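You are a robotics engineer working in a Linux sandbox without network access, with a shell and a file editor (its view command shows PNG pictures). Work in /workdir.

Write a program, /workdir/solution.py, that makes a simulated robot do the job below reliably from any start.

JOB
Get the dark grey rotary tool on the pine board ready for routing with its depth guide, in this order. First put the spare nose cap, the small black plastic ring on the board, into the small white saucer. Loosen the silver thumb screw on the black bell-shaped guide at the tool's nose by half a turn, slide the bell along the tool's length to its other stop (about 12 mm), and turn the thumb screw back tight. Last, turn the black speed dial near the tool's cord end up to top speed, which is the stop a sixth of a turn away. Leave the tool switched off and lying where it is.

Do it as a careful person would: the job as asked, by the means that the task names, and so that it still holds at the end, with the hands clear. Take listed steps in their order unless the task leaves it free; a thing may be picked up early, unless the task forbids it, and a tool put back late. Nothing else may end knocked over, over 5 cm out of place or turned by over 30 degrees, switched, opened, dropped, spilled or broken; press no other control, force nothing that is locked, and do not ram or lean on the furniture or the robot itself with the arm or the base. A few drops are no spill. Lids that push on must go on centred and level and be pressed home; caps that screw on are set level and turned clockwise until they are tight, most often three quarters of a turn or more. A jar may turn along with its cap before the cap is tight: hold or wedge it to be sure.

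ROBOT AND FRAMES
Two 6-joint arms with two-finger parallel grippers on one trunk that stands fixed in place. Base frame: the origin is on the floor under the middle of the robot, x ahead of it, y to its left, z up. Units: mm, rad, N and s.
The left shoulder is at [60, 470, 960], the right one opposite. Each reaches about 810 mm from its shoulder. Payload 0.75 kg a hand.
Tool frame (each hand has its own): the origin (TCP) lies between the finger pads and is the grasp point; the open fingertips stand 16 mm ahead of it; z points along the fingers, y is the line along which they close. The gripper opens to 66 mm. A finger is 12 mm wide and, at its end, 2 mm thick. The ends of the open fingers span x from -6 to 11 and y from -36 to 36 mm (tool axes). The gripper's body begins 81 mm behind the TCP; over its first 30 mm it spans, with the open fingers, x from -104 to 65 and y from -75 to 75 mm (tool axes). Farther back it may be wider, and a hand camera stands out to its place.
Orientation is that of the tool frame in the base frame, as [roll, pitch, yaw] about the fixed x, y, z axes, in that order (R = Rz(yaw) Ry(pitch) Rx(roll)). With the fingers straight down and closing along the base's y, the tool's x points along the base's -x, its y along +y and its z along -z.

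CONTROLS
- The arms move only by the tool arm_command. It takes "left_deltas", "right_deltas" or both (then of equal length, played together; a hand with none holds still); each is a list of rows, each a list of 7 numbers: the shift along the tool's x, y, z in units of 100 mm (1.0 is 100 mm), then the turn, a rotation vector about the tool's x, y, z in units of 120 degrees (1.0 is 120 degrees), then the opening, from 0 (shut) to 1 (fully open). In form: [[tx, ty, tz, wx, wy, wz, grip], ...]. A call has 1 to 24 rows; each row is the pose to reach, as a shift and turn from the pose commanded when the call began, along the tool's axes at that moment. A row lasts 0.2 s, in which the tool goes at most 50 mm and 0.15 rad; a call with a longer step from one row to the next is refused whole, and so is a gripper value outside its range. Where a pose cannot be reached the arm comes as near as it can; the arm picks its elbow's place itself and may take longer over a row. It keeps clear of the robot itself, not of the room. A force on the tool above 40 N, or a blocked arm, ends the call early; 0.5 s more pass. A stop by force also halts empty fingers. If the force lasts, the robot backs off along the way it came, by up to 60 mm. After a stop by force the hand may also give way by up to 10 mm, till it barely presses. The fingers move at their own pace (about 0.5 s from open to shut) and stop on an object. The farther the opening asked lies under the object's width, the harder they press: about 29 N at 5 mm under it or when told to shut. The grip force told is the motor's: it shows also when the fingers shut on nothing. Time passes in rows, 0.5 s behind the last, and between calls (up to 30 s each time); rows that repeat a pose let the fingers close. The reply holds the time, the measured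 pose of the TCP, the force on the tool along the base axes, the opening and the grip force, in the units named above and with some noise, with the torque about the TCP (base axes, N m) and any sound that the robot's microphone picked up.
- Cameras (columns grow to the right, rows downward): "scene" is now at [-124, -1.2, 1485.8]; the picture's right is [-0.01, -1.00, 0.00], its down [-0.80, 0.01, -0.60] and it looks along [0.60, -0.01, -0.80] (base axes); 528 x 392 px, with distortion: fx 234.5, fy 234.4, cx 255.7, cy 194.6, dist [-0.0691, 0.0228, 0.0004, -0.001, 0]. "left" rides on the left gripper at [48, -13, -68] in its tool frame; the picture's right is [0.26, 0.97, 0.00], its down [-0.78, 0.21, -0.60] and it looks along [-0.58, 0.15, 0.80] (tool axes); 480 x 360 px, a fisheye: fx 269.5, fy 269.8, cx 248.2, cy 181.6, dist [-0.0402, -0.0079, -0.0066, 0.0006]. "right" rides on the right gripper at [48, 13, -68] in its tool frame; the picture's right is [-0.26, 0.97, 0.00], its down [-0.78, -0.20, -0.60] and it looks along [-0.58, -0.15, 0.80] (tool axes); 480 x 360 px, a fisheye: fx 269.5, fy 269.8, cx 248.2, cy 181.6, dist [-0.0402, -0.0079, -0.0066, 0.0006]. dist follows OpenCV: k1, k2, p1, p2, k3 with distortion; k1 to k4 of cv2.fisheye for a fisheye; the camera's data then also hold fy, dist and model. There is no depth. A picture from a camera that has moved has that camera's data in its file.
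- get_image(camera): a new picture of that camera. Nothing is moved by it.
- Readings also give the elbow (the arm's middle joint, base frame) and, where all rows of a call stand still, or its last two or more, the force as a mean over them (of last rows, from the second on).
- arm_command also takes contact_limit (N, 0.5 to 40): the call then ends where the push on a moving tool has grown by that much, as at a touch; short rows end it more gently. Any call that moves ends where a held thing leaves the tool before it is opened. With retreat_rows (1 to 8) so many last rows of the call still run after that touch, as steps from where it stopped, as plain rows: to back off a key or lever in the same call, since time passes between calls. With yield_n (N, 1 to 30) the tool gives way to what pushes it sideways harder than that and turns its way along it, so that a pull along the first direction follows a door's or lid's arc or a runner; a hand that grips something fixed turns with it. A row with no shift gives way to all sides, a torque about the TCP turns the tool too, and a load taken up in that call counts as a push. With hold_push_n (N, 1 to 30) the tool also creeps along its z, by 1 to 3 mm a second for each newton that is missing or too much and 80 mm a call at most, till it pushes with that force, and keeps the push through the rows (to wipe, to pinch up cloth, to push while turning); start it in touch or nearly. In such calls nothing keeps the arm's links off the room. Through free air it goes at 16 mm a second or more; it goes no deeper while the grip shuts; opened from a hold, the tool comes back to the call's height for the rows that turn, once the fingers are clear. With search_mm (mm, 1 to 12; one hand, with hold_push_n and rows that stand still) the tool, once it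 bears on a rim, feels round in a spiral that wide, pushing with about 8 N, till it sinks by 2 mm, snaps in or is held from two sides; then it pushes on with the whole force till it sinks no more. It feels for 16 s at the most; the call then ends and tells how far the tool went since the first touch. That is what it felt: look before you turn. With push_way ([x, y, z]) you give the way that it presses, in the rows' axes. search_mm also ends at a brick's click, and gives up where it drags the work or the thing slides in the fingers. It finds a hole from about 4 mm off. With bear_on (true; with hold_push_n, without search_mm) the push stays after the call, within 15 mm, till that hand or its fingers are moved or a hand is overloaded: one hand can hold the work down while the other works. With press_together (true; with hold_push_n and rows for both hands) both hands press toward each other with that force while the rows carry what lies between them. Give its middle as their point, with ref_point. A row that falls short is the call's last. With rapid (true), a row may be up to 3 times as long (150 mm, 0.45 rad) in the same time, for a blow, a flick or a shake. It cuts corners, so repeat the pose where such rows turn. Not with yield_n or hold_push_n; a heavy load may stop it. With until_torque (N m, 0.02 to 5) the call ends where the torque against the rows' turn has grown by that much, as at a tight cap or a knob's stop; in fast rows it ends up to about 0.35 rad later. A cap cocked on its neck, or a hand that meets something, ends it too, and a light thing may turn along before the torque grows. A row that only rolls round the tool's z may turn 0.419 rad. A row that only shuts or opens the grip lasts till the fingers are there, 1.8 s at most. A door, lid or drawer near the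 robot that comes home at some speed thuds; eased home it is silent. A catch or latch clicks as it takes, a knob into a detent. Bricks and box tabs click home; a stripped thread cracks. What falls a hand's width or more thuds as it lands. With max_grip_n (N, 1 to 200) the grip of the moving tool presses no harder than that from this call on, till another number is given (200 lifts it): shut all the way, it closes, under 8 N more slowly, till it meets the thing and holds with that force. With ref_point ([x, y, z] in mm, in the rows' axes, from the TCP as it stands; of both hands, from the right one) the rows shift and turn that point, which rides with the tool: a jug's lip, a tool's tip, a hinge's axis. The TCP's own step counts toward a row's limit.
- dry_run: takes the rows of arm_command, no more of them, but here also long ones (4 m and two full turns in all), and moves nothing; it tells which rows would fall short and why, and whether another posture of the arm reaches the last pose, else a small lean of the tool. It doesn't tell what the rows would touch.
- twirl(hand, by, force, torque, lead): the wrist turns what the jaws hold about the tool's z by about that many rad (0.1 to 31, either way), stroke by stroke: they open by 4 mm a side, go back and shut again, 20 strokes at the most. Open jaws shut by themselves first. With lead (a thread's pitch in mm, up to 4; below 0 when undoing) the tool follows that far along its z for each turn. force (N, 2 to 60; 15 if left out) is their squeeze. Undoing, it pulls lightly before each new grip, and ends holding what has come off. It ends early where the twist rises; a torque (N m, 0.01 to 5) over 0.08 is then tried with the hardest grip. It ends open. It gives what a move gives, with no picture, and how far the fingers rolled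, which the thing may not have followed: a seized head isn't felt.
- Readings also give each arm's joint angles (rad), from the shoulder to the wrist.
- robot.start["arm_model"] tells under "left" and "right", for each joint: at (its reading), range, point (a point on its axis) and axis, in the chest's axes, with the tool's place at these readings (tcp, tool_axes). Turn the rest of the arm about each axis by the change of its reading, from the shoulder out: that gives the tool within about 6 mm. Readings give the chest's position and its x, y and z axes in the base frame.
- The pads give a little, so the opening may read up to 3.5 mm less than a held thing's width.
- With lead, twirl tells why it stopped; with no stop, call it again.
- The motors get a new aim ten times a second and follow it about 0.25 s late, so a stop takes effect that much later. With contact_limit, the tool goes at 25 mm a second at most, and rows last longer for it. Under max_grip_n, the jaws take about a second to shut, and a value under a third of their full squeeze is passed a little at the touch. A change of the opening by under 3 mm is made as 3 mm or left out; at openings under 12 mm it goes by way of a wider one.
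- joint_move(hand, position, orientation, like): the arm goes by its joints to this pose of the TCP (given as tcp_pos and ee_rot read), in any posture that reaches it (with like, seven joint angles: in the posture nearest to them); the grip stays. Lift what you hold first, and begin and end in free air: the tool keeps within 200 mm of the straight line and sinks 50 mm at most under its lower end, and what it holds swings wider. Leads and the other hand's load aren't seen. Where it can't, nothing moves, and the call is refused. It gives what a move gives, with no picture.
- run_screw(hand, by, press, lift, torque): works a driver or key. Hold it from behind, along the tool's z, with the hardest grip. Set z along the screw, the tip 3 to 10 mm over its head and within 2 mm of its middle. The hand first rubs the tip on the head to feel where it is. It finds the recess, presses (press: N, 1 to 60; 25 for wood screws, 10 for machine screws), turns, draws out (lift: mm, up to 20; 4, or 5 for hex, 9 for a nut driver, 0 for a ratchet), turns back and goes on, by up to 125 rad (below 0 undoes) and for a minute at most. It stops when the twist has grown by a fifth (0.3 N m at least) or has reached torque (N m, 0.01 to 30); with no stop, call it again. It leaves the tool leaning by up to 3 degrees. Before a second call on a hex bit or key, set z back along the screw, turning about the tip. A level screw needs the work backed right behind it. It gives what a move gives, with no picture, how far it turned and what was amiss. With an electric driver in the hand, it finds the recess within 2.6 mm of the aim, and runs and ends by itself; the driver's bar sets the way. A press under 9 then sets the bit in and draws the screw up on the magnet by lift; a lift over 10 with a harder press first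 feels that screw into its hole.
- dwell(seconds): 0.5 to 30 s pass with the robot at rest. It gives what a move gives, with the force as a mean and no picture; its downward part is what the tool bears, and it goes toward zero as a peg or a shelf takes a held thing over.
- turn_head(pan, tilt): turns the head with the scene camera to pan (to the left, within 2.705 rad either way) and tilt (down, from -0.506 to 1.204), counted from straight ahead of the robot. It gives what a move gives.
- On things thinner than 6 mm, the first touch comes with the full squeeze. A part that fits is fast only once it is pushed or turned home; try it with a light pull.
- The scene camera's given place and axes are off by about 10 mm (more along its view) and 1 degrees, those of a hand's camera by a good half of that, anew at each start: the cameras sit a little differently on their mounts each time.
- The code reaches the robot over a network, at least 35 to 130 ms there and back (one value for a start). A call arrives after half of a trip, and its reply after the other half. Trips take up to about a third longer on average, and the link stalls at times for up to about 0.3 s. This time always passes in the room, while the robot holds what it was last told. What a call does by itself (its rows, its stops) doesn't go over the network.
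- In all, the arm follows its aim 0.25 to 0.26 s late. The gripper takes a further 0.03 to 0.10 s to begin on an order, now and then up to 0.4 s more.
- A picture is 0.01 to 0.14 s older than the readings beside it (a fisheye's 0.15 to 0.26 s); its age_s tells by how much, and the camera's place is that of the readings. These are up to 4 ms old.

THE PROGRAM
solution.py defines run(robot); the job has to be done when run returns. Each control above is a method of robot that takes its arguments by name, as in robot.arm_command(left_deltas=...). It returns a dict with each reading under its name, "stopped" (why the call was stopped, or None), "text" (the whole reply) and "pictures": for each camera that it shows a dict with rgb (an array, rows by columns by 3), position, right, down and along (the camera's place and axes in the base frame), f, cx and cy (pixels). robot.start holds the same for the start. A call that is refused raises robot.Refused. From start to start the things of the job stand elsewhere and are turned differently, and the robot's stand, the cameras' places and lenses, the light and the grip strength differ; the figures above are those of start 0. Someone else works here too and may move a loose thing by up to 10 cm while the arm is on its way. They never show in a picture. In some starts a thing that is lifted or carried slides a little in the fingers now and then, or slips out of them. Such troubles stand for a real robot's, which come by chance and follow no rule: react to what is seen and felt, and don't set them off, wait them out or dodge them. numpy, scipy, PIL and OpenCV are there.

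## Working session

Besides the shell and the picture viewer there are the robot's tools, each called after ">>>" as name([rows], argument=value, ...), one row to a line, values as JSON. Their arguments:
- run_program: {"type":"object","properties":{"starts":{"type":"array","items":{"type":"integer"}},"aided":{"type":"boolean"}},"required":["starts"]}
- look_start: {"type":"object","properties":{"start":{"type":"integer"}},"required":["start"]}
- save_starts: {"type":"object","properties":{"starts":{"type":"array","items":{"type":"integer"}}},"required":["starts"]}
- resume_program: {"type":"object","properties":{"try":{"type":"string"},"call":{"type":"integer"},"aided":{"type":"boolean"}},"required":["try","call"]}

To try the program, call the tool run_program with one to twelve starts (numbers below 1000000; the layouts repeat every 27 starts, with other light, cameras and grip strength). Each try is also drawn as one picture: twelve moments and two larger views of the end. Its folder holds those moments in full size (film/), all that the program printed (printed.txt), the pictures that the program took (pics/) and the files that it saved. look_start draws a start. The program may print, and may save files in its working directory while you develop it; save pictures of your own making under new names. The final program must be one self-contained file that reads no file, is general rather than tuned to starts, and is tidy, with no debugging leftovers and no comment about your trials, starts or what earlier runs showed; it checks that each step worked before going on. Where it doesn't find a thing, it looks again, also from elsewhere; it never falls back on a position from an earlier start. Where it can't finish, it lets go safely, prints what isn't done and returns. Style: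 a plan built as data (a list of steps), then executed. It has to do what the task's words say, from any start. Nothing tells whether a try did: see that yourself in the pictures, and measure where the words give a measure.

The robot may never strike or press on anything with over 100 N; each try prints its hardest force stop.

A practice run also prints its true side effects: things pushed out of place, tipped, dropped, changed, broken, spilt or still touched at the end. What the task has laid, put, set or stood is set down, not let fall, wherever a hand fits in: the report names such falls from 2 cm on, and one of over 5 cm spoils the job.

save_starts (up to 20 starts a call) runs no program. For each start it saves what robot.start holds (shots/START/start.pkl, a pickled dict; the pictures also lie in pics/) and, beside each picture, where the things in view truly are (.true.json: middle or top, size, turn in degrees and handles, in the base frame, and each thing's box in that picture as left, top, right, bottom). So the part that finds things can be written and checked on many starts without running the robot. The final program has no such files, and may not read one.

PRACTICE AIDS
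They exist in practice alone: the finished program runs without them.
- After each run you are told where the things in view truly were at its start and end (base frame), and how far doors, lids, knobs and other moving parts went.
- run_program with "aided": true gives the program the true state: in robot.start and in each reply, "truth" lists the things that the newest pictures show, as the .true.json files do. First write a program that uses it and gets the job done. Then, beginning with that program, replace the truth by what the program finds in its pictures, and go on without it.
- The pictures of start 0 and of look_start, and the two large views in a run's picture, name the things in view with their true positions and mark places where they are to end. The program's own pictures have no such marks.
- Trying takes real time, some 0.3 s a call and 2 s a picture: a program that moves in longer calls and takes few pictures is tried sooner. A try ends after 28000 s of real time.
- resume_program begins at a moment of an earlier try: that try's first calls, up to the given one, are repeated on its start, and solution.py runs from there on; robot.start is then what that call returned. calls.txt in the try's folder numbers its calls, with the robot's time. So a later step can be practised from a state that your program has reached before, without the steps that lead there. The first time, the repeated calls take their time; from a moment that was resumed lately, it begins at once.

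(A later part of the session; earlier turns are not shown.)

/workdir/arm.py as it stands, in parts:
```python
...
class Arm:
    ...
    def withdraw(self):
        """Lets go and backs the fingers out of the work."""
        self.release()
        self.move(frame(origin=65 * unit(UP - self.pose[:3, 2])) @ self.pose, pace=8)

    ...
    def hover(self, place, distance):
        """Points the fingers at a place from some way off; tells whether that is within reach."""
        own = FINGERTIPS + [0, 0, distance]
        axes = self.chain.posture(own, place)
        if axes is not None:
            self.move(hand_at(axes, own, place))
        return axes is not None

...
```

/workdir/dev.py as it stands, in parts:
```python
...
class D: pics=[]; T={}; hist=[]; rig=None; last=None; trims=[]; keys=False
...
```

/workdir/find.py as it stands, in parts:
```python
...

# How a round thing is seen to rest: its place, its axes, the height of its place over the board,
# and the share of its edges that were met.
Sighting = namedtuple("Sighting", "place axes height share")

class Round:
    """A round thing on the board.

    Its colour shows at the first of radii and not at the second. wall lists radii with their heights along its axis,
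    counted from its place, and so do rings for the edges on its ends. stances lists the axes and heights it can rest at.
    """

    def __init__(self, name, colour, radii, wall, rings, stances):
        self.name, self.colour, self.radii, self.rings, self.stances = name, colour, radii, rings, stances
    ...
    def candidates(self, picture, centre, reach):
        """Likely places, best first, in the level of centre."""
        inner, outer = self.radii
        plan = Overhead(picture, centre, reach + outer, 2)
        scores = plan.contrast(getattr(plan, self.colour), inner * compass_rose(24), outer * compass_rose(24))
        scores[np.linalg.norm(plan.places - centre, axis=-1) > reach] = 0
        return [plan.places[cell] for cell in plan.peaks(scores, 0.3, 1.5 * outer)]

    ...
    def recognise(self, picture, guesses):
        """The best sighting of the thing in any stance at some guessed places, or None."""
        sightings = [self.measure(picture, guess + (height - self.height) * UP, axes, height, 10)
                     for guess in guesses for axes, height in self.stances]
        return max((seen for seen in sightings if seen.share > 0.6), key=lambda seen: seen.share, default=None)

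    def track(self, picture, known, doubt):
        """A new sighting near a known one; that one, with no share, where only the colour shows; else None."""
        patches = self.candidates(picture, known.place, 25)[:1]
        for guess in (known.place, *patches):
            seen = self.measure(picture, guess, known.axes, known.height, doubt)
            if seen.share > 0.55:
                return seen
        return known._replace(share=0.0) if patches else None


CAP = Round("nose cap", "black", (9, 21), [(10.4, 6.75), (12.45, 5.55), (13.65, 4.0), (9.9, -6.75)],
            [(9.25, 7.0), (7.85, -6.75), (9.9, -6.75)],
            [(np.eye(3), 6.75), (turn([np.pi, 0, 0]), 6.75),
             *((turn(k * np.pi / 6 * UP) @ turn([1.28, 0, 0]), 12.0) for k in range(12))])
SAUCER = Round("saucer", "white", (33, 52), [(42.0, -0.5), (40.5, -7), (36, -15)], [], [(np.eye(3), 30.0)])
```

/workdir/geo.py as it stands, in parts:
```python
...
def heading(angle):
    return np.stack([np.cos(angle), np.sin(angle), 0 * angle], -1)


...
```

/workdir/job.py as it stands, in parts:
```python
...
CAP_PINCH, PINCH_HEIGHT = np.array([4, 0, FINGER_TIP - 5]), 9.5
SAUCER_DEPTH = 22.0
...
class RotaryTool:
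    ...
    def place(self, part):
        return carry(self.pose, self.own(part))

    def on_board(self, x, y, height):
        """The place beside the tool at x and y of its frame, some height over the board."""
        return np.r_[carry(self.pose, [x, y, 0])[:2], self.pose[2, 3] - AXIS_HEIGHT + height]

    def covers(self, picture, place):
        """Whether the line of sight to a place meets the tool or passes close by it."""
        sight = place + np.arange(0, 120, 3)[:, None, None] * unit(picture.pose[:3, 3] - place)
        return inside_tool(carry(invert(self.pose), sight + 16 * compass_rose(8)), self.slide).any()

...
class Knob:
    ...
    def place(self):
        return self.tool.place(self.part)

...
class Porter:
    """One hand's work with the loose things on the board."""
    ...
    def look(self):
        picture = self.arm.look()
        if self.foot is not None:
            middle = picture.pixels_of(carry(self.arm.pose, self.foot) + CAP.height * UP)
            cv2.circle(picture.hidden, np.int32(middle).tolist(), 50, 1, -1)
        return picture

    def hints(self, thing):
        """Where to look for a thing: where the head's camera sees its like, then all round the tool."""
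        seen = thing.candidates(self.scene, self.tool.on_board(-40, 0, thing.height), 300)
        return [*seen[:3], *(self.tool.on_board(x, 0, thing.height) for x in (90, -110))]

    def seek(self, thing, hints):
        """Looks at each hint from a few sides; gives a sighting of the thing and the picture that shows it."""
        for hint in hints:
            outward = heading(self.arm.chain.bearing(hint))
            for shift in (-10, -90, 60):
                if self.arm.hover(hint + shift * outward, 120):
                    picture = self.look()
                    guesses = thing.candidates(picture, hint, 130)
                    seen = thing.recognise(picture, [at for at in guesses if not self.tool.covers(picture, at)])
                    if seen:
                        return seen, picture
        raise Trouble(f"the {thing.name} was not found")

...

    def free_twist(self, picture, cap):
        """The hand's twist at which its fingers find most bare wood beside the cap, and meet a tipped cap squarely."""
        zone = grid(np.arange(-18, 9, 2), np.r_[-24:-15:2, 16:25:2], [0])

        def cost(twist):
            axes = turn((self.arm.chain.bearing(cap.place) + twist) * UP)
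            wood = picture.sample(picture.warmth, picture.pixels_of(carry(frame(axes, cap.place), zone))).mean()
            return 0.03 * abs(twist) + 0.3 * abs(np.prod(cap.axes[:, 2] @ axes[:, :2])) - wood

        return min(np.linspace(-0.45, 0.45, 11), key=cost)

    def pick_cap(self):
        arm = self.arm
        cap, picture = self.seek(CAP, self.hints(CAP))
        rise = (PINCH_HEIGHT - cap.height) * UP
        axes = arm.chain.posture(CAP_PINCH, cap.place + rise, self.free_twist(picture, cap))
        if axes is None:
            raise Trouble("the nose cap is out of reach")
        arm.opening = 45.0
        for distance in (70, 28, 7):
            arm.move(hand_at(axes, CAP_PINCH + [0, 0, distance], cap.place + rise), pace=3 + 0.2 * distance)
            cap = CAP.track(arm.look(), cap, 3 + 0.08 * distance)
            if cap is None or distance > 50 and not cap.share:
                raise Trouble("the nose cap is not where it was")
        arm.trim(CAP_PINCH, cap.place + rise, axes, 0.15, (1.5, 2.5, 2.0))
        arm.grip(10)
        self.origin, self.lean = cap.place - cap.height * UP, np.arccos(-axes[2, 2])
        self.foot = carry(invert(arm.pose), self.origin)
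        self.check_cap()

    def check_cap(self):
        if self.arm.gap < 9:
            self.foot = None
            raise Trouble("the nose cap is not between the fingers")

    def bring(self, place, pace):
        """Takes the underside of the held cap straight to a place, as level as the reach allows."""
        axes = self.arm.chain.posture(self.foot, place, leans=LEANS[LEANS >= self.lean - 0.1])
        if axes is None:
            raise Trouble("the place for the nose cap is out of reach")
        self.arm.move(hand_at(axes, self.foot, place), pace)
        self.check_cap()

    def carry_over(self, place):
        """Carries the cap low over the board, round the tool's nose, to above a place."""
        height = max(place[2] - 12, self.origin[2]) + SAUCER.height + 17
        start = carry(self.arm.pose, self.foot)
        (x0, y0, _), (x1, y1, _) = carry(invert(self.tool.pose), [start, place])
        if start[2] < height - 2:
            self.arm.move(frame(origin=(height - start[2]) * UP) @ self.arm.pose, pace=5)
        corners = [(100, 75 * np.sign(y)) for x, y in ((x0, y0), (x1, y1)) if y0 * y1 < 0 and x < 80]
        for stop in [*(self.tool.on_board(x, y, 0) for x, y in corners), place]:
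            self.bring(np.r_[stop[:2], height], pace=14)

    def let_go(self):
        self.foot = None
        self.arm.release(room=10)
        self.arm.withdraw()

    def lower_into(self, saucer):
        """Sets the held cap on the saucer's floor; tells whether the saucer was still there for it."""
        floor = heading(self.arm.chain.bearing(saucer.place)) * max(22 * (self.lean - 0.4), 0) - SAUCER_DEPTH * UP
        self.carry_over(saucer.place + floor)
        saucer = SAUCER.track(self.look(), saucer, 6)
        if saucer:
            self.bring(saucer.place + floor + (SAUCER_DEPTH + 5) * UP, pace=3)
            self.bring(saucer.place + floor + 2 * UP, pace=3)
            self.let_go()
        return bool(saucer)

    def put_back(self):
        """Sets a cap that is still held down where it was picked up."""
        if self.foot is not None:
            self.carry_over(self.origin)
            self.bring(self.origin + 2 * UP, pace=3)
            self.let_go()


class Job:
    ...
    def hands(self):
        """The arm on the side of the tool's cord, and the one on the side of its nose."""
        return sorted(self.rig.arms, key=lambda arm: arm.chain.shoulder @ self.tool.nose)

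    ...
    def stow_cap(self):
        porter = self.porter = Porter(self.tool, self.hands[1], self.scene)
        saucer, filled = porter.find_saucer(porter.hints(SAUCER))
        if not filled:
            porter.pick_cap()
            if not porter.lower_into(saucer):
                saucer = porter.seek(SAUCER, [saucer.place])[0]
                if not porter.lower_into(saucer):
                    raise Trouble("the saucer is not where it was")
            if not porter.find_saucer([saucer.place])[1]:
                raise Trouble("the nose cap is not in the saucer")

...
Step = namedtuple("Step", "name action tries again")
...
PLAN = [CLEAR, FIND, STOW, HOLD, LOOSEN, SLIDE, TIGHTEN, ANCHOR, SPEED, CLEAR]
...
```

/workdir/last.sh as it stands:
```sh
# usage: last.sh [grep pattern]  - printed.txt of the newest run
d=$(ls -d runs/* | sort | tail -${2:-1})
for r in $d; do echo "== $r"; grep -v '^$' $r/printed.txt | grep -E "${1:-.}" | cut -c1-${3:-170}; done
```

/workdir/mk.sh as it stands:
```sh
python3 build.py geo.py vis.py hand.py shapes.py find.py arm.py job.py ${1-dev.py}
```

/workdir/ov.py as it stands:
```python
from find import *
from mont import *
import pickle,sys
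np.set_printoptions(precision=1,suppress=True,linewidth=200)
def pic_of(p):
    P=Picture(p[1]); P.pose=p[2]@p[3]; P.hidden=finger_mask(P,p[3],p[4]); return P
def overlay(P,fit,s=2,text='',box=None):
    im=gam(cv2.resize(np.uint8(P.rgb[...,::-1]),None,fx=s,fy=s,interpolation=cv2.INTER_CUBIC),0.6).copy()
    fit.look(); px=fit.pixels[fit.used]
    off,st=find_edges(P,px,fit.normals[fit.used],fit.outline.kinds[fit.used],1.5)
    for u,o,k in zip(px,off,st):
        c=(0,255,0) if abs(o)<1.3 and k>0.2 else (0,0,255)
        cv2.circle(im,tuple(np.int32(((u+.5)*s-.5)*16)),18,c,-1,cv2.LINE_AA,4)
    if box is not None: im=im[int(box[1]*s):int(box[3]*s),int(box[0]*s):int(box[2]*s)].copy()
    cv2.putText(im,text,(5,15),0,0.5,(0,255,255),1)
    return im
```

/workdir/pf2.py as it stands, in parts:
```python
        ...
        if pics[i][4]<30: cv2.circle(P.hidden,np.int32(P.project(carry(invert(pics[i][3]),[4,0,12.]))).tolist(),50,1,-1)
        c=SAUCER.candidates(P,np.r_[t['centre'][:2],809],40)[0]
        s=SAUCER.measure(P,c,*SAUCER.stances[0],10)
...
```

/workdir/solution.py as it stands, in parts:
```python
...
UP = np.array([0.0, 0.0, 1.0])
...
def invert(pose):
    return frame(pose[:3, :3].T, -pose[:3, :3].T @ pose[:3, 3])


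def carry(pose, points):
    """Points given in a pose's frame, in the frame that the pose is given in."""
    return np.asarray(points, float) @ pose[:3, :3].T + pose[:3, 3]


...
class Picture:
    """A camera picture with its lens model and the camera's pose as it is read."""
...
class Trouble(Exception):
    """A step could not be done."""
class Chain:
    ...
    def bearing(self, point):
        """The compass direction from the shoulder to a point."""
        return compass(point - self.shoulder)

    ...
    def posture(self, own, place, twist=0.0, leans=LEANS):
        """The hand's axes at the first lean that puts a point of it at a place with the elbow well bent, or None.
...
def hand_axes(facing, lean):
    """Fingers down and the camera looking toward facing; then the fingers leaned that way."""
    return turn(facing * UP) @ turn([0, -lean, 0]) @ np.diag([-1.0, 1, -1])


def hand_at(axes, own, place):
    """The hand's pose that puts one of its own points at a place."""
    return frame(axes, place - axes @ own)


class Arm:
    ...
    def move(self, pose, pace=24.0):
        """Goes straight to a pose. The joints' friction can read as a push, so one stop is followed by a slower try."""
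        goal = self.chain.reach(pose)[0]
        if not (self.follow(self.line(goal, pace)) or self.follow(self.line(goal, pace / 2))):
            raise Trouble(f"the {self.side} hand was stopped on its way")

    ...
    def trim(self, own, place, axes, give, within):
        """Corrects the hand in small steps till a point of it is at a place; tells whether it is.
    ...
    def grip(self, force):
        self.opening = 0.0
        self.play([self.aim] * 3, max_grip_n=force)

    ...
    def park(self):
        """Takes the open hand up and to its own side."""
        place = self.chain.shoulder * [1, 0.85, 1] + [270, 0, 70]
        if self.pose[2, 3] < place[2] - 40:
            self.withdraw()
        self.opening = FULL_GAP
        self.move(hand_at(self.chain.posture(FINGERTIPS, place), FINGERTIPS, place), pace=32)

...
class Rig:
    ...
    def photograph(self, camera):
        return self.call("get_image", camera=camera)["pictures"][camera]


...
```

```bash
cd /workdir; sed -i "s/c=SAUCER.candidates(P,np.r_\[t\['centre'\]\[:2\],809\],40)\[0\]/c=(SAUCER.candidates(P,np.r_[t['centre'][:2],809],40)+[np.r_[t['centre'][:2],809]])[0]/" pf2.py; python3 pf2.py
```

```text
[41.5 42.  40.7 38.2 33.3 26.5]
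[41.8 42.  40.7 38.4 33.7 26.9]
[41.9 42.  40.7 38.5 33.8 27.1]
[41.9 42.  40.7 38.7 34.  27.3]
[42.  42.  40.7 38.8 34.1 27.4]
[42.  42.  40.7 38.8 34.1 27.4]
022_start17 5 0.81->1.00 new [460.5 107.3 804.1] old [459.5 104.5 806.5] tilt [-0.9 -0.9] [85.0, 83.0, 30.0]
022_start17 12 0.79->1.00 new [460.6 107.6 803.7] old [459.6 104.6 806.3] tilt [-0.7 -1. ] [85.0, 83.0, 30.0]
022_start7 5 1.00->1.00 new [445.6  17.2 809.7] old [445.2  17.1 810.1] tilt [-0.8 -0.6] [85.0, 83.0, 30.0]
022_start7 10 0.50->0.64 new [443.8  18.5 805.7] old [444.7  17.5 807.7] tilt [-0.1 -0.2] [85.0, 83.0, 30.0]
022_start7 11 1.00->1.00 new [446.1  16.6 809.7] old [445.8  16.4 810.3] tilt [-0.7 -0.5] [85.0, 83.0, 30.0]
022_start10 5 0.81->1.00 new [424.3 113.1 813. ] old [424.2 113.  813.2] tilt [ 0.2 -0.8] [85.0, 83.0, 30.0]
022_start10 10 0.79->0.97 new [417.5 114.9 811.4] old [417.3 114.7 811.7] tilt [-0.  -0.7] [85.0, 83.0, 30.0]
022_start10 11 0.73->1.00 new [424.8 113.1 813.6] old [425.  113.1 813.9] tilt [ 0.3 -0.9] [85.0, 83.0, 30.0]
022_start24 5 0.90->1.00 new [351.4 194.4 808.2] old [349.9 192.3 809.8] tilt [-0.1  0.5] [85.0, 83.0, 30.0]
022_start24 14 0.74->1.00 new [353.3 195.3 807.9] old [352.1 193.7 808.7] tilt [0.2 0.5] [85.0, 83.0, 30.0]
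022_start24 15 0.90->1.00 new [348.4 189.  809.1] old [347.  187.  810.6] tilt [0.  0.5] [85.0, 83.0, 30.0]
021_start1 5 0.65->1.00 new [346.9 204.2 817.5] old [346.9 203.1 816.7] tilt [ 0.4 -0.7] [85.0, 83.0, 30.0]
021_start1 10 0.58->0.69 new [340.  204.6 814.8] old [339.9 204.3 815.4] tilt [-0.1 -0.4] [85.0, 83.0, 30.0]
021_start1 11 0.74->0.96 new [339.  204.9 812.9] old [339.1 205.3 810.4] tilt [-0.  -0.1] [85.0, 83.0, 30.0]
021_start1 12 0.62->0.98 new [339.2 191.8 817.2] old [339.5 192.7 816.4] tilt [ 0.4 -0.8] [85.0, 83.0, 30.0]
021_start3 5 1.00->1.00 new [439.7 -65.5 805.7] old [439.9 -66.9 807.1] tilt [-0.6 -0.9] [85.0, 83.0, 30.0]
021_start3 12 0.72->0.76 new [440.  -64.2 808.3] old [439.6 -64.3 808.3] tilt [-0.3 -0.4] [85.0, 83.0, 30.0]
021_start3 13 1.00->0.71 new [438.5 -63.8 810.4] old [438.6 -63.8 809. ] tilt [-0.5 -0.3] [85.0, 83.0, 30.0]
021_start17 10 0.88->0.81 new [455.3 113.5 803. ] old [453.7 112.3 804. ] tilt [-0.8 -0.8] [85.0, 83.0, 30.0]
021_start17 13 0.88->0.74 new [455.3 113.1 802.7] old [453.8 111.7 803.9] tilt [-0.8 -0.5] [85.0, 83.0, 30.0]
021_start17 14 0.53->0.87 new [453.  114.7 802.1] old [450.9 114.3 800.8] tilt [-0.2 -0.2] [85.0, 83.0, 30.0]
020_start0 6 1.00->1.00 new [406.3  80.3 818.1] old [406.2  80.2 817.9] tilt [0.8 0.5] [85.0, 83.0, 30.0]
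020_start0 12 0.79->0.93 new [407.5  75.9 813.5] old [407.6  75.8 812.8] tilt [0.6 0.4] [85.0, 83.0, 30.0]
020_start0 15 0.84->0.90 new [407.5  76.2 814.3] old [407.5  76.  813.6] tilt [0.5 0.4] [85.0, 83.0, 30.0]
```

```bash
cd /workdir; python3 - <<'E'
s=open('find.py').read()
s=s.replace("[(42.0, -0.5), (40.5, -7), (36, -15)]","[(42.0, 0), (42.0, -1.5), (40.7, -7), (38.8, -13), (34.1, -19)]")
s=s.replace("seen.share > 0.6)","seen.share > 0.62)")
s=s.replace('''"""A new sighting near a known one; that one, with no share, where only the colour shows; else None."""''','''"""A new sighting near a known one, or that one where the colour shows but no clear edge; else None."""''')
s=s.replace("known._replace(share=0.0) if patches","known if patches")
open('find.py','w').write(s)
s=open('job.py').read()
i=s.index("    def pick_cap"); j=s.index("    def check_cap")
s=s[:i]+'''    def pick_cap(self):
        arm = self.arm
        cap, picture = self.seek(CAP, self.hints(CAP))
        axes = arm.chain.posture(CAP_FOOT, cap.foot, self.free_twist(picture, cap))
        if axes is None:
            raise Trouble("the nose cap is out of reach")
        arm.opening = 45.0
        for distance in (70, 28, 7):
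            arm.move(hand_at(axes, CAP_PINCH + [0, 0, distance], under(cap) + PINCH_HEIGHT * UP), 3 + 0.2 * distance)
            picture = arm.look()
            if distance > 50:
                cap = CAP.recognise(picture, CAP.candidates(picture, cap.place, 25)[:1])
            else:
                cap = CAP.track(picture, cap, 3 + 0.08 * distance)
            if cap is None:
                raise Trouble("the nose cap is not where it was")
        self.origin, self.lean = under(cap), np.arccos(-axes[2, 2])
        arm.trim(CAP_PINCH, self.origin + PINCH_HEIGHT * UP, axes, 0.15, (1.5, 2.5, 2.0))
        arm.grip(10)
        self.foot = carry(invert(arm.pose), self.origin)
        self.check_cap()

'''.replace("posture(CAP_FOOT, cap.foot,","posture(CAP_PINCH, cap.place,").replace("under(cap)","cap.foot")+s[j:]
open('job.py','w').write(s)
s=open('find.py').read()
i=s.index("# How a round thing is seen"); j=s.index("class Round")
s=s[:i]+'''class Sighting(namedtuple("Sighting", "place axes height share")):
    """How a round thing is seen to rest: its place and axes, its place's height, and the share of its edges met."""

    @property
    def foot(self):
        return self.place - self.height * UP


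'''+s[j:]
open('find.py','w').write(s)
E
cat > e9.py <<'E'
from dev import *
def juggle(job):
    p=job.porter=Porter(job.tool,job.hands[1],job.scene); arm=p.arm
    rs=np.random.RandomState(int(job.rig.robot.start['right_tcp_pos'][0]))
    for k in range(7):
        try:
            p.scene=Picture(job.rig.photograph('scene')); t=D.T['nose cap']; print('CAP',t['centre'],t['tilt'],t['yaw'])
            p.pick_cap()
            spot=job.tool.on_board(95,-5+rs.uniform(-15,15),0)
            p.carry_over(spot)
            goal=np.r_[spot[:2],p.origin[2]+30]
            b=arm.chain.bearing(goal)
            axes=hand_axes(b+rs.uniform(-.4,.4),p.lean+rs.uniform(0.55,0.8))
            arm.move(hand_at(axes,p.foot,goal+10*UP),5); arm.move(hand_at(axes,p.foot,goal),5)
            p.let_go()
        except Trouble as e:
            print('Could not',e); p.foot=None
        arm.park()
PLAN[2:]=[Step('juggle',juggle,1,[])]
E
sh mk.sh 'dev.py e9.py'; tail -32 solution.py | head -12
```

```text
    global CLEAR
    done={}
    def conv(s):
        if s.name not in done: done[s.name]=Step(s.name,_step(s),s.tries,[conv(x) for x in s.again])
        return done[s.name]
    PLAN[:]=[conv(s) for s in PLAN]; CLEAR=PLAN[0]
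_wrap_plan()
@_w(None,'run')
def _(old,robot):
    t0=time.time()
    try: old(robot)
    finally: pickle.dump((D.pics,D.trims,D.hist),open('log.pkl','wb')); print('real %.0f s'%(time.time()-t0),'\n'+'.'*2600)
```

>>> run_program(starts=[2,5], aided=true)

```text
start 2: the program ran to its end; ended at 306 s after 135 calls; force stops 0; side effects: none; picture: runs/023_start2/film.png
truly, at the start (base frame, mm): nose cap middle [565.0, -126.0, 786.0], turned 90.0 degrees; oil saucer middle [405.0, 92.0, 794.0], turned 151.0 degrees; depth guide bell middle [510.0, -40.0, 812.0], slid to -0.0 (shut 0.0, open 12.0); rotary tool speed dial middle [510.0, 123.0, 835.0], turned to 120.0 degrees (shut 0.0, open 180.0); rotary tool power switch middle [510.0, 89.0, 834.0], slid to 0.0 (shut 0.0, open 13.0); collet wrench middle [460.0, -137.0, 780.0], turned 99.0 degrees; rotary tool middle [510.0, 86.0, 805.0], turned -180.0 degrees; spiral cutting bit middle [509.0, -108.0, 780.0], turned 163.0 degrees; depth guide middle [510.0, -21.0, 808.0], turned -180.0 degrees; disc grinding stone middle [528.0, -134.0, 785.0], turned -74.0 degrees; pine board middle [487.0, 33.0, 769.0], turned 104.0 degrees
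truly, at the end (base frame, mm): nose cap middle [505.0, -61.0, 786.0], turned 118.0 degrees; oil saucer middle [405.0, 92.0, 794.0], turned 151.0 degrees; depth guide bell middle [505.0, -28.0, 812.0], slid to -0.0 (shut 0.0, open 12.0); rotary tool speed dial middle [506.0, 134.0, 836.0], turned to 120.0 degrees (shut 0.0, open 180.0); collet wrench middle [460.0, -138.0, 780.0], turned 98.0 degrees; rotary tool power switch middle [506.0, 100.0, 835.0], slid to -0.0 (shut 0.0, open 13.0); disc grinding stone middle [529.0, -143.0, 785.0], turned -48.0 degrees; rotary tool middle [506.0, 97.0, 806.0], turned 180.0 degrees
truly, parts that move: depth guide bell slides from 0 (shut) to 12 (open) mm: -0 at the start, -0 to -0 on the way, -0 at the end; rotary tool speed dial turns from 0 (shut) to 180 (open) degrees: 120 at the start, 120 to 120 on the way, 120 at the end; rotary tool power switch slides from 0 (shut) to 13 (open) mm: 0 at the start, 0 to 0 on the way, -0 at the end; depth guide thumb screw turns from 0 (shut) to 180 (open) degrees: 0 at the start, 0 to 0 on the way, 0 at the end; shaft lock button slides from 0 (shut) to 3 (open) mm: -0 at the start, -0 to -0 on the way, -0 at the end; collet nut turns from 0 (shut) to 180 (open) degrees: 0 at the start, 0 to 0 on the way, 0 at the end; rotary tool spindle turns from 0 (shut) to 360 (open) degrees: 0 at the start, 0 to 0 on the way, -0 at the end
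................................................................................................................................................................................................................................................................................................................................................................................................................................................................................................................................................................................................................................................................................................................................................................................................................................................................................................................................................................................................................................................................................................................................................................................................................................................................................................................................................................................................................................................................................................................................................................................................................................................................................................................................................................................................................................................................................................................................................................................................................................................................................................................................................................................................................................................................................................................................................................................................................................................................................................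...................................................................................................

start 5: the program ran to its end; ended at 246 s after 103 calls; force stops 0; side effects: nose cap on the floor; picture: runs/023_start5/film.png
truly, at the start (base frame, mm): nose cap middle [515.0, -76.0, 786.0], turned 90.0 degrees; oil saucer middle [369.0, 29.0, 794.0], turned 174.0 degrees; depth guide bell middle [460.0, 11.0, 812.0], slid to -0.0 (shut 0.0, open 12.0); rotary tool speed dial middle [460.0, 173.0, 835.0], turned to 120.0 degrees (shut 0.0, open 180.0); rotary tool power switch middle [460.0, 139.0, 834.0], slid to 0.0 (shut 0.0, open 13.0); rotary tool middle [460.0, 136.0, 805.0], turned -180.0 degrees; pine board middle [437.0, 83.0, 769.0], turned 104.0 degrees; spiral cutting bit middle [459.0, -58.0, 780.0], turned 163.0 degrees; collet wrench middle [410.0, -87.0, 780.0], turned 99.0 degrees; disc grinding stone middle [478.0, -84.0, 785.0], turned -74.0 degrees; rotary tool plug middle [685.0, -550.0, 808.0], turned 90.0 degrees
truly, at the end (base frame, mm): oil saucer middle [369.0, 29.0, 794.0], turned 174.0 degrees; depth guide bell middle [460.0, 10.0, 812.0], slid to 0.0 (shut 0.0, open 12.0); rotary tool speed dial middle [460.0, 173.0, 836.0], turned to 120.0 degrees (shut 0.0, open 180.0); rotary tool power switch middle [460.0, 139.0, 835.0], slid to -0.0 (shut 0.0, open 13.0); rotary tool middle [460.0, 136.0, 806.0], turned -180.0 degrees; collet wrench middle [410.0, -87.0, 780.0], turned 99.0 degrees; pine board middle [437.0, 83.0, 769.0], turned 104.0 degrees; disc grinding stone middle [477.0, -75.0, 785.0], turned -96.0 degrees; felt polishing bob middle [700.0, -396.0, 785.0], turned 90.0 degrees; wire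 brush wheel middle [700.0, -428.0, 784.0], turned 90.0 degrees; spiral cutting bit middle [459.0, -58.0, 780.0], turned 163.0 degrees; sanding drum middle [700.0, -460.0, 786.0], turned 90.0 degrees; rotary tool plug middle [685.0, -550.0, 808.0], turned 90.0 degrees
truly, parts that move: depth guide bell slides from 0 (shut) to 12 (open) mm: -0 at the start, -0 to -0 on the way, 0 at the end; rotary tool speed dial turns from 0 (shut) to 180 (open) degrees: 120 at the start, 120 to 120 on the way, 120 at the end; rotary tool power switch slides from 0 (shut) to 13 (open) mm: 0 at the start, 0 to 0 on the way, -0 at the end; depth guide thumb screw turns from 0 (shut) to 180 (open) degrees: 0 at the start, 0 to 0 on the way, 0 at the end; shaft lock button slides from 0 (shut) to 3 (open) mm: -0 at the start, -0 to -0 on the way, -0 at the end; collet nut turns from 0 (shut) to 180 (open) degrees: 0 at the start, 0 to 0 on the way, 0 at the end
..............................................................................................................................................................................................................................................................................................................................................................................................................................................................................................................................................................................................................................................................................................................................................................................................................................................................................................................................................................................................................................................................................................................................................................................................................................................................................................................................................................................................................................................................................................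.....................................................................................................................................................................................................................................................................................................................................................................................................................................................................................................................................................................................................................................................................................................................................................................................................................................................................................................................................................................................................................................................................................................
```

```bash
cd /workdir; cat build.py; sh last.sh 'CAP|Could|meas|STOP|SOUND|trim|gap|twist' 2 150
```

```text
import sys,re
out=[]
for f in sys.argv[1:]:
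    s=open(f).read()
    s=re.sub(r'^from (geo|vis|hand|shapes|arm|dev|find|job) import \*\n','',s,flags=re.M)
    out.append(s.strip('\n')+'\n')
open('solution.py','w').write('\n\n'.join(out))
== runs/023_start2
CAP [565.0, -126.0, 786.0] 180 90.0
  meas rec nose cap 6 2 -> [ 563.4 -124.9  790.7] tilt 0 sh 0.78
  twist -0.09
  meas rec nose cap 7 1 -> [ 562.1 -125.7  791.3] tilt 0 sh 0.82
  meas trk nose cap 8 -> [ 561.5 -125.5  789.8] tilt 1 sh 0.72
  meas trk nose cap 9 -> [ 561.6 -125.2  788.9] tilt 2 sh 0.65
  trim True 2 elbow 1.06 lean 17 z [-6.7 -2.7 -0.4] [-0.9  0.1 -0.4]
  cap gap 27.5 foot [ 561.6 -125.2  782.1] true [564.0, -125.0, 786.0]
  cap gap 27.5 foot [ 523.5 -115.3  821.1] true [526.0, -115.0, 825.0]
CAP [550.0, -80.0, 791.0] 106 -56.0
  meas rec nose cap 11 2 -> [550.8 -77.2 791. ] tilt 73 sh 0.91
  twist -0.09
  meas rec nose cap 12 1 -> [548.5 -78.2 794.1] tilt 73 sh 0.76
  meas trk nose cap 13 -> [548.  -78.1 793.1] tilt 74 sh 0.80
  meas trk nose cap 14 -> [548.  -78.6 793. ] tilt 74 sh 0.81
  trim True 7 elbow 1.09 lean 23 z [-9.6 -0.5 -0.1 -0.3 -0.3 -0.3  0.2  0.9] [ 1.1 -1.7  0.9]
  cap gap 27.3 foot [548.  -78.6 781. ] true [550.0, -80.0, 791.0]
  cap gap 26.7 foot [ 596.2 -114.5  826.3] true [599.0, -115.0, 837.0]
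  cap gap 26.7 foot [ 520.7 -116.1  822.4] true [524.0, -115.0, 833.0]
CAP [470.0, -125.0, 787.0] 6 -125.0
  meas rec nose cap 16 3 -> [ 471.6 -122.1  786.7] tilt 179 sh 0.76
  twist -0.00
  meas rec nose cap 17 1 -> [ 470.9 -123.6  788. ] tilt 179 sh 0.70
  meas trk nose cap 18 -> [ 470.  -123.4  788. ] tilt 178 sh 0.76
  meas trk nose cap 19 -> [ 469.5 -123.5  788.2] tilt 176 sh 0.79
  trim True 1 elbow 1.14 lean 1 z [-8.9 -1.3] [ 0.9  0.5 -1.3]
  cap gap 24.8 foot [ 469.5 -123.5  781.5] true [471.0, -126.0, 787.0]
  cap gap 24.8 foot [ 502.3 -117.2  828. ] true [503.0, -120.0, 833.0]
CAP [505.0, -61.0, 786.0] 180 118.0
  meas rec nose cap 21 3 -> None
  meas rec nose cap 22 1 -> None
  meas rec nose cap 23 2 -> [ 455.7 -131.4  788. ] tilt 73 sh 0.67
  twist -0.18
  meas rec nose cap 24 1 -> None
Could not the nose cap is not where it was
CAP [505.0, -61.0, 786.0] 180 118.0
  meas rec nose cap 26 2 -> None
  meas rec nose cap 27 1 -> None
  meas rec nose cap 28 2 -> [ 560.2 -136.6  788.5] tilt 74 sh 0.67
  twist -0.45
  meas rec nose cap 29 1 -> None
Could not the nose cap is not where it was
CAP [505.0, -61.0, 786.0] 180 118.0
  meas rec nose cap 31 3 -> None
  meas rec nose cap 32 1 -> None
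  meas rec nose cap 33 2 -> [ 559.8 -136.8  789.1] tilt 74 sh 0.64
  twist -0.45
  meas rec nose cap 34 1 -> None
Could not the nose cap is not where it was
CAP [505.0, -61.0, 786.0] 180 118.0
  meas rec nose cap 36 3 -> None
  meas rec nose cap 37 1 -> None
  meas rec nose cap 38 1 -> [ 558.9 -136.4  789.8] tilt 74 sh 0.65
  twist -0.45
  meas rec nose cap 39 1 -> None
Could not the nose cap is not where it was
== runs/023_start5
CAP [515.0, -76.0, 786.0] 180 90.0
  meas rec nose cap 6 2 -> None
  meas rec nose cap 7 3 -> None
  meas rec nose cap 8 3 -> None
  meas rec nose cap 9 3 -> [513.6 -86.4 784.5] tilt 0 sh 0.93
  twist -0.27
  meas rec nose cap 10 1 -> [514.4 -84.6 785.6] tilt 1 sh 0.94
  meas trk nose cap 11 -> [514.6 -82.3 785.1] tilt 2 sh 0.86
  meas trk nose cap 12 -> [514.9 -81.  785. ] tilt 2 sh 0.80
  trim True 1 elbow 1.03 lean 14 z [-7.2 -0.8] [ 0.3  0.1 -0.8]
  cap gap 27.4 foot [514.9 -81.  778.2] true [515.0, -77.0, 786.0]
  cap gap 27.4 foot [447.4 -80.5 817.2] true [448.0, -74.0, 824.0]
CAP [439.0, -87.0, 791.0] 106 66.0
  meas rec nose cap 14 3 -> [440.5 -97.9 788.2] tilt 74 sh 0.97
  twist 0.27
  meas rec nose cap 15 1 -> [440.7 -96.  790. ] tilt 75 sh 0.97
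  meas trk nose cap 16 -> [440.7 -93.6 790.4] tilt 75 sh 0.89
  meas trk nose cap 17 -> [441.  -92.2 789.7] tilt 75 sh 0.75
  trim True 2 elbow 1.16 lean 2 z [-9.3 -2.1 -1.1] [ 0.5  0.3 -1.1]
  cap gap 13.3 foot [441.  -92.2 777.7] true [440.0, -88.0, 793.0]
  cap gap 11.5 foot [469.9 -81.1 825. ] true [468.0, -77.0, 839.0]
   SOUND heard thud 129.1
   SOUND heard thud 131.9
CAP [845.0, -317.0, 12.0] 106 -45.0
  meas rec nose cap 19 3 -> [ 556.5 -168.8  781.7] tilt 73 sh 0.71
  twist 0.45
  meas rec nose cap 20 1 -> None
Could not the nose cap is not where it was
CAP [845.0, -317.0, 12.0] 106 -45.0
  meas rec nose cap 22 4 -> [ 562.3 -285.4  780.1] tilt 73 sh 0.77
  twist -0.36
  meas rec nose cap 23 1 -> None
Could not the nose cap is not where it was
CAP [845.0, -317.0, 12.0] 106 -45.0
  meas rec nose cap 25 4 -> [ 566.9 -282.9  779.1] tilt 73 sh 0.73
  twist -0.36
  meas rec nose cap 26 0 -> None
Could not the nose cap is not where it was
CAP [845.0, -317.0, 12.0] 106 -45.0
  meas rec nose cap 28 3 -> [ 556.6 -168.7  782.3] tilt 73 sh 0.77
  twist 0.45
  meas rec nose cap 29 1 -> None
Could not the nose cap is not where it was
CAP [845.0, -317.0, 12.0] 106 -45.0
  meas rec nose cap 31 3 -> None
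  meas rec nose cap 32 3 -> None
  meas rec nose cap 33 4 -> [ 562.6 -280.8  780.1] tilt 73 sh 0.79
  twist -0.36
  meas rec nose cap 34 0 -> None
Could not the nose cap is not where it was
```

```bash
cd /workdir; python3 - <<'E'
s=open('job.py').read()
i=s.index("    def seek(self"); j=s.index("    def free_twist")
s=s[:i]+'''    def sightings(self, thing, hints):
        """Looks at each hint from a few sides; yields each sighting of the thing with the picture that shows it."""
        for hint in hints:
            outward = heading(self.arm.chain.bearing(hint))
            for shift in (-10, -90, 60):
                if self.arm.hover(hint + shift * outward, 120):
                    picture = self.look()
                    guesses = thing.candidates(picture, hint, 130)
                    seen = thing.recognise(picture, [at for at in guesses if not self.tool.covers(picture, at)])
                    if seen:
                        yield seen, picture
        raise Trouble(f"the {thing.name} was not found within reach")

    def find_saucer(self, hints):
        """A sighting of the saucer, and whether the cap lies in it."""
        saucer, picture = next(self.sightings(SAUCER, hints))
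        return saucer, bool(CAP.candidates(picture, saucer.place + (CAP.height + 3 - SAUCER_DEPTH) * UP, 28))

'''+s[j:]
i=s.index("    def pick_cap"); j=s.index("    def check_cap")
s=s[:i]+'''    def close_in(self, cap, axes):
        """Brings the open fingers round the cap; gives its last sighting, or None where it is not there after all."""
        self.arm.opening = 45.0
        for distance in (70, 28, 7):
            pose = hand_at(axes, CAP_PINCH + [0, 0, distance], cap.foot + PINCH_HEIGHT * UP)
            self.arm.move(pose, pace=3 + 0.2 * distance)
            picture = self.look()
            if distance > 50:
                cap = CAP.recognise(picture, CAP.candidates(picture, cap.place, 25)[:1])
            else:
                cap = CAP.track(picture, cap, 3 + 0.08 * distance)
            if cap is None:
                self.arm.withdraw()
                break
        return cap

    def pick_cap(self):
        arm = self.arm
        for seen, picture in self.sightings(CAP, self.hints(CAP)):
            axes = arm.chain.posture(CAP_PINCH, seen.place, self.free_twist(picture, seen))
            cap = axes is not None and self.close_in(seen, axes)
            if cap:
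                arm.trim(CAP_PINCH, cap.foot + PINCH_HEIGHT * UP, axes, 0.15, (1.5, 2.5, 2.0))
                arm.grip(10)
                self.origin, self.lean, self.foot = cap.foot, arm.lean, carry(invert(arm.pose), cap.foot)
                return self.check_cap()

'''+s[j:]
i=s.index('    def lower_into'); j=s.index('    def put_back')
s=s[:i]+'''    def lower_into(self, saucer):
        """Sets the held cap on the saucer's floor; tells whether the saucer was still there for it.

        Leaning fingers set it beyond the middle, so that they keep clear of the near rim.
        """
        self.carry_over(saucer.place)
        saucer = SAUCER.track(self.look(), saucer, 6)
        if saucer:
            spot = saucer.place + heading(self.arm.chain.bearing(saucer.place)) * max(22 * (self.arm.lean - 0.4), 0)
            self.bring(spot + 5 * UP, pace=3)
            self.bring(spot + (2 - SAUCER_DEPTH) * UP, pace=3)
            self.let_go()
        return bool(saucer)

'''+s[j:]
s=s.replace("height = max(place[2] - 12, self.origin[2]) + SAUCER.height + 17","height = max(place[2] - 4, self.origin[2] + SAUCER.height) + 17")
s=s.replace("saucer = porter.seek(SAUCER, [saucer.place])[0]","saucer = porter.find_saucer([saucer.place])[0]")
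open('job.py','w').write(s)
s=open('arm.py').read()
s=s.replace('''    @property
    def q(self):''','''    @property
    def lean(self):
        return np.arccos(-self.pose[2, 2])

    @property
    def q(self):''')
open('arm.py','w').write(s)
E
sh mk.sh; python3 -c "import solution"; grep -n "height = max" -B3 -A8 job.py
```

```text
249-
250-    def carry_over(self, place):
251-        """Carries the cap low over the board, round the tool's nose, to above a place."""
252:        height = max(place[2] - 4, self.origin[2] + SAUCER.height) + 17
253-        start = carry(self.arm.pose, self.foot)
254-        (x0, y0, _), (x1, y1, _) = carry(invert(self.tool.pose), [start, place])
255-        if start[2] < height - 2:
256-            self.arm.move(frame(origin=(height - start[2]) * UP) @ self.arm.pose, pace=5)
257-        corners = [(100, 75 * np.sign(y)) for x, y in ((x0, y0), (x1, y1)) if y0 * y1 < 0 and x < 80]
258-        for stop in [*(self.tool.on_board(x, y, 0) for x, y in corners), place]:
259-            self.bring(np.r_[stop[:2], height], pace=14)
260-
```

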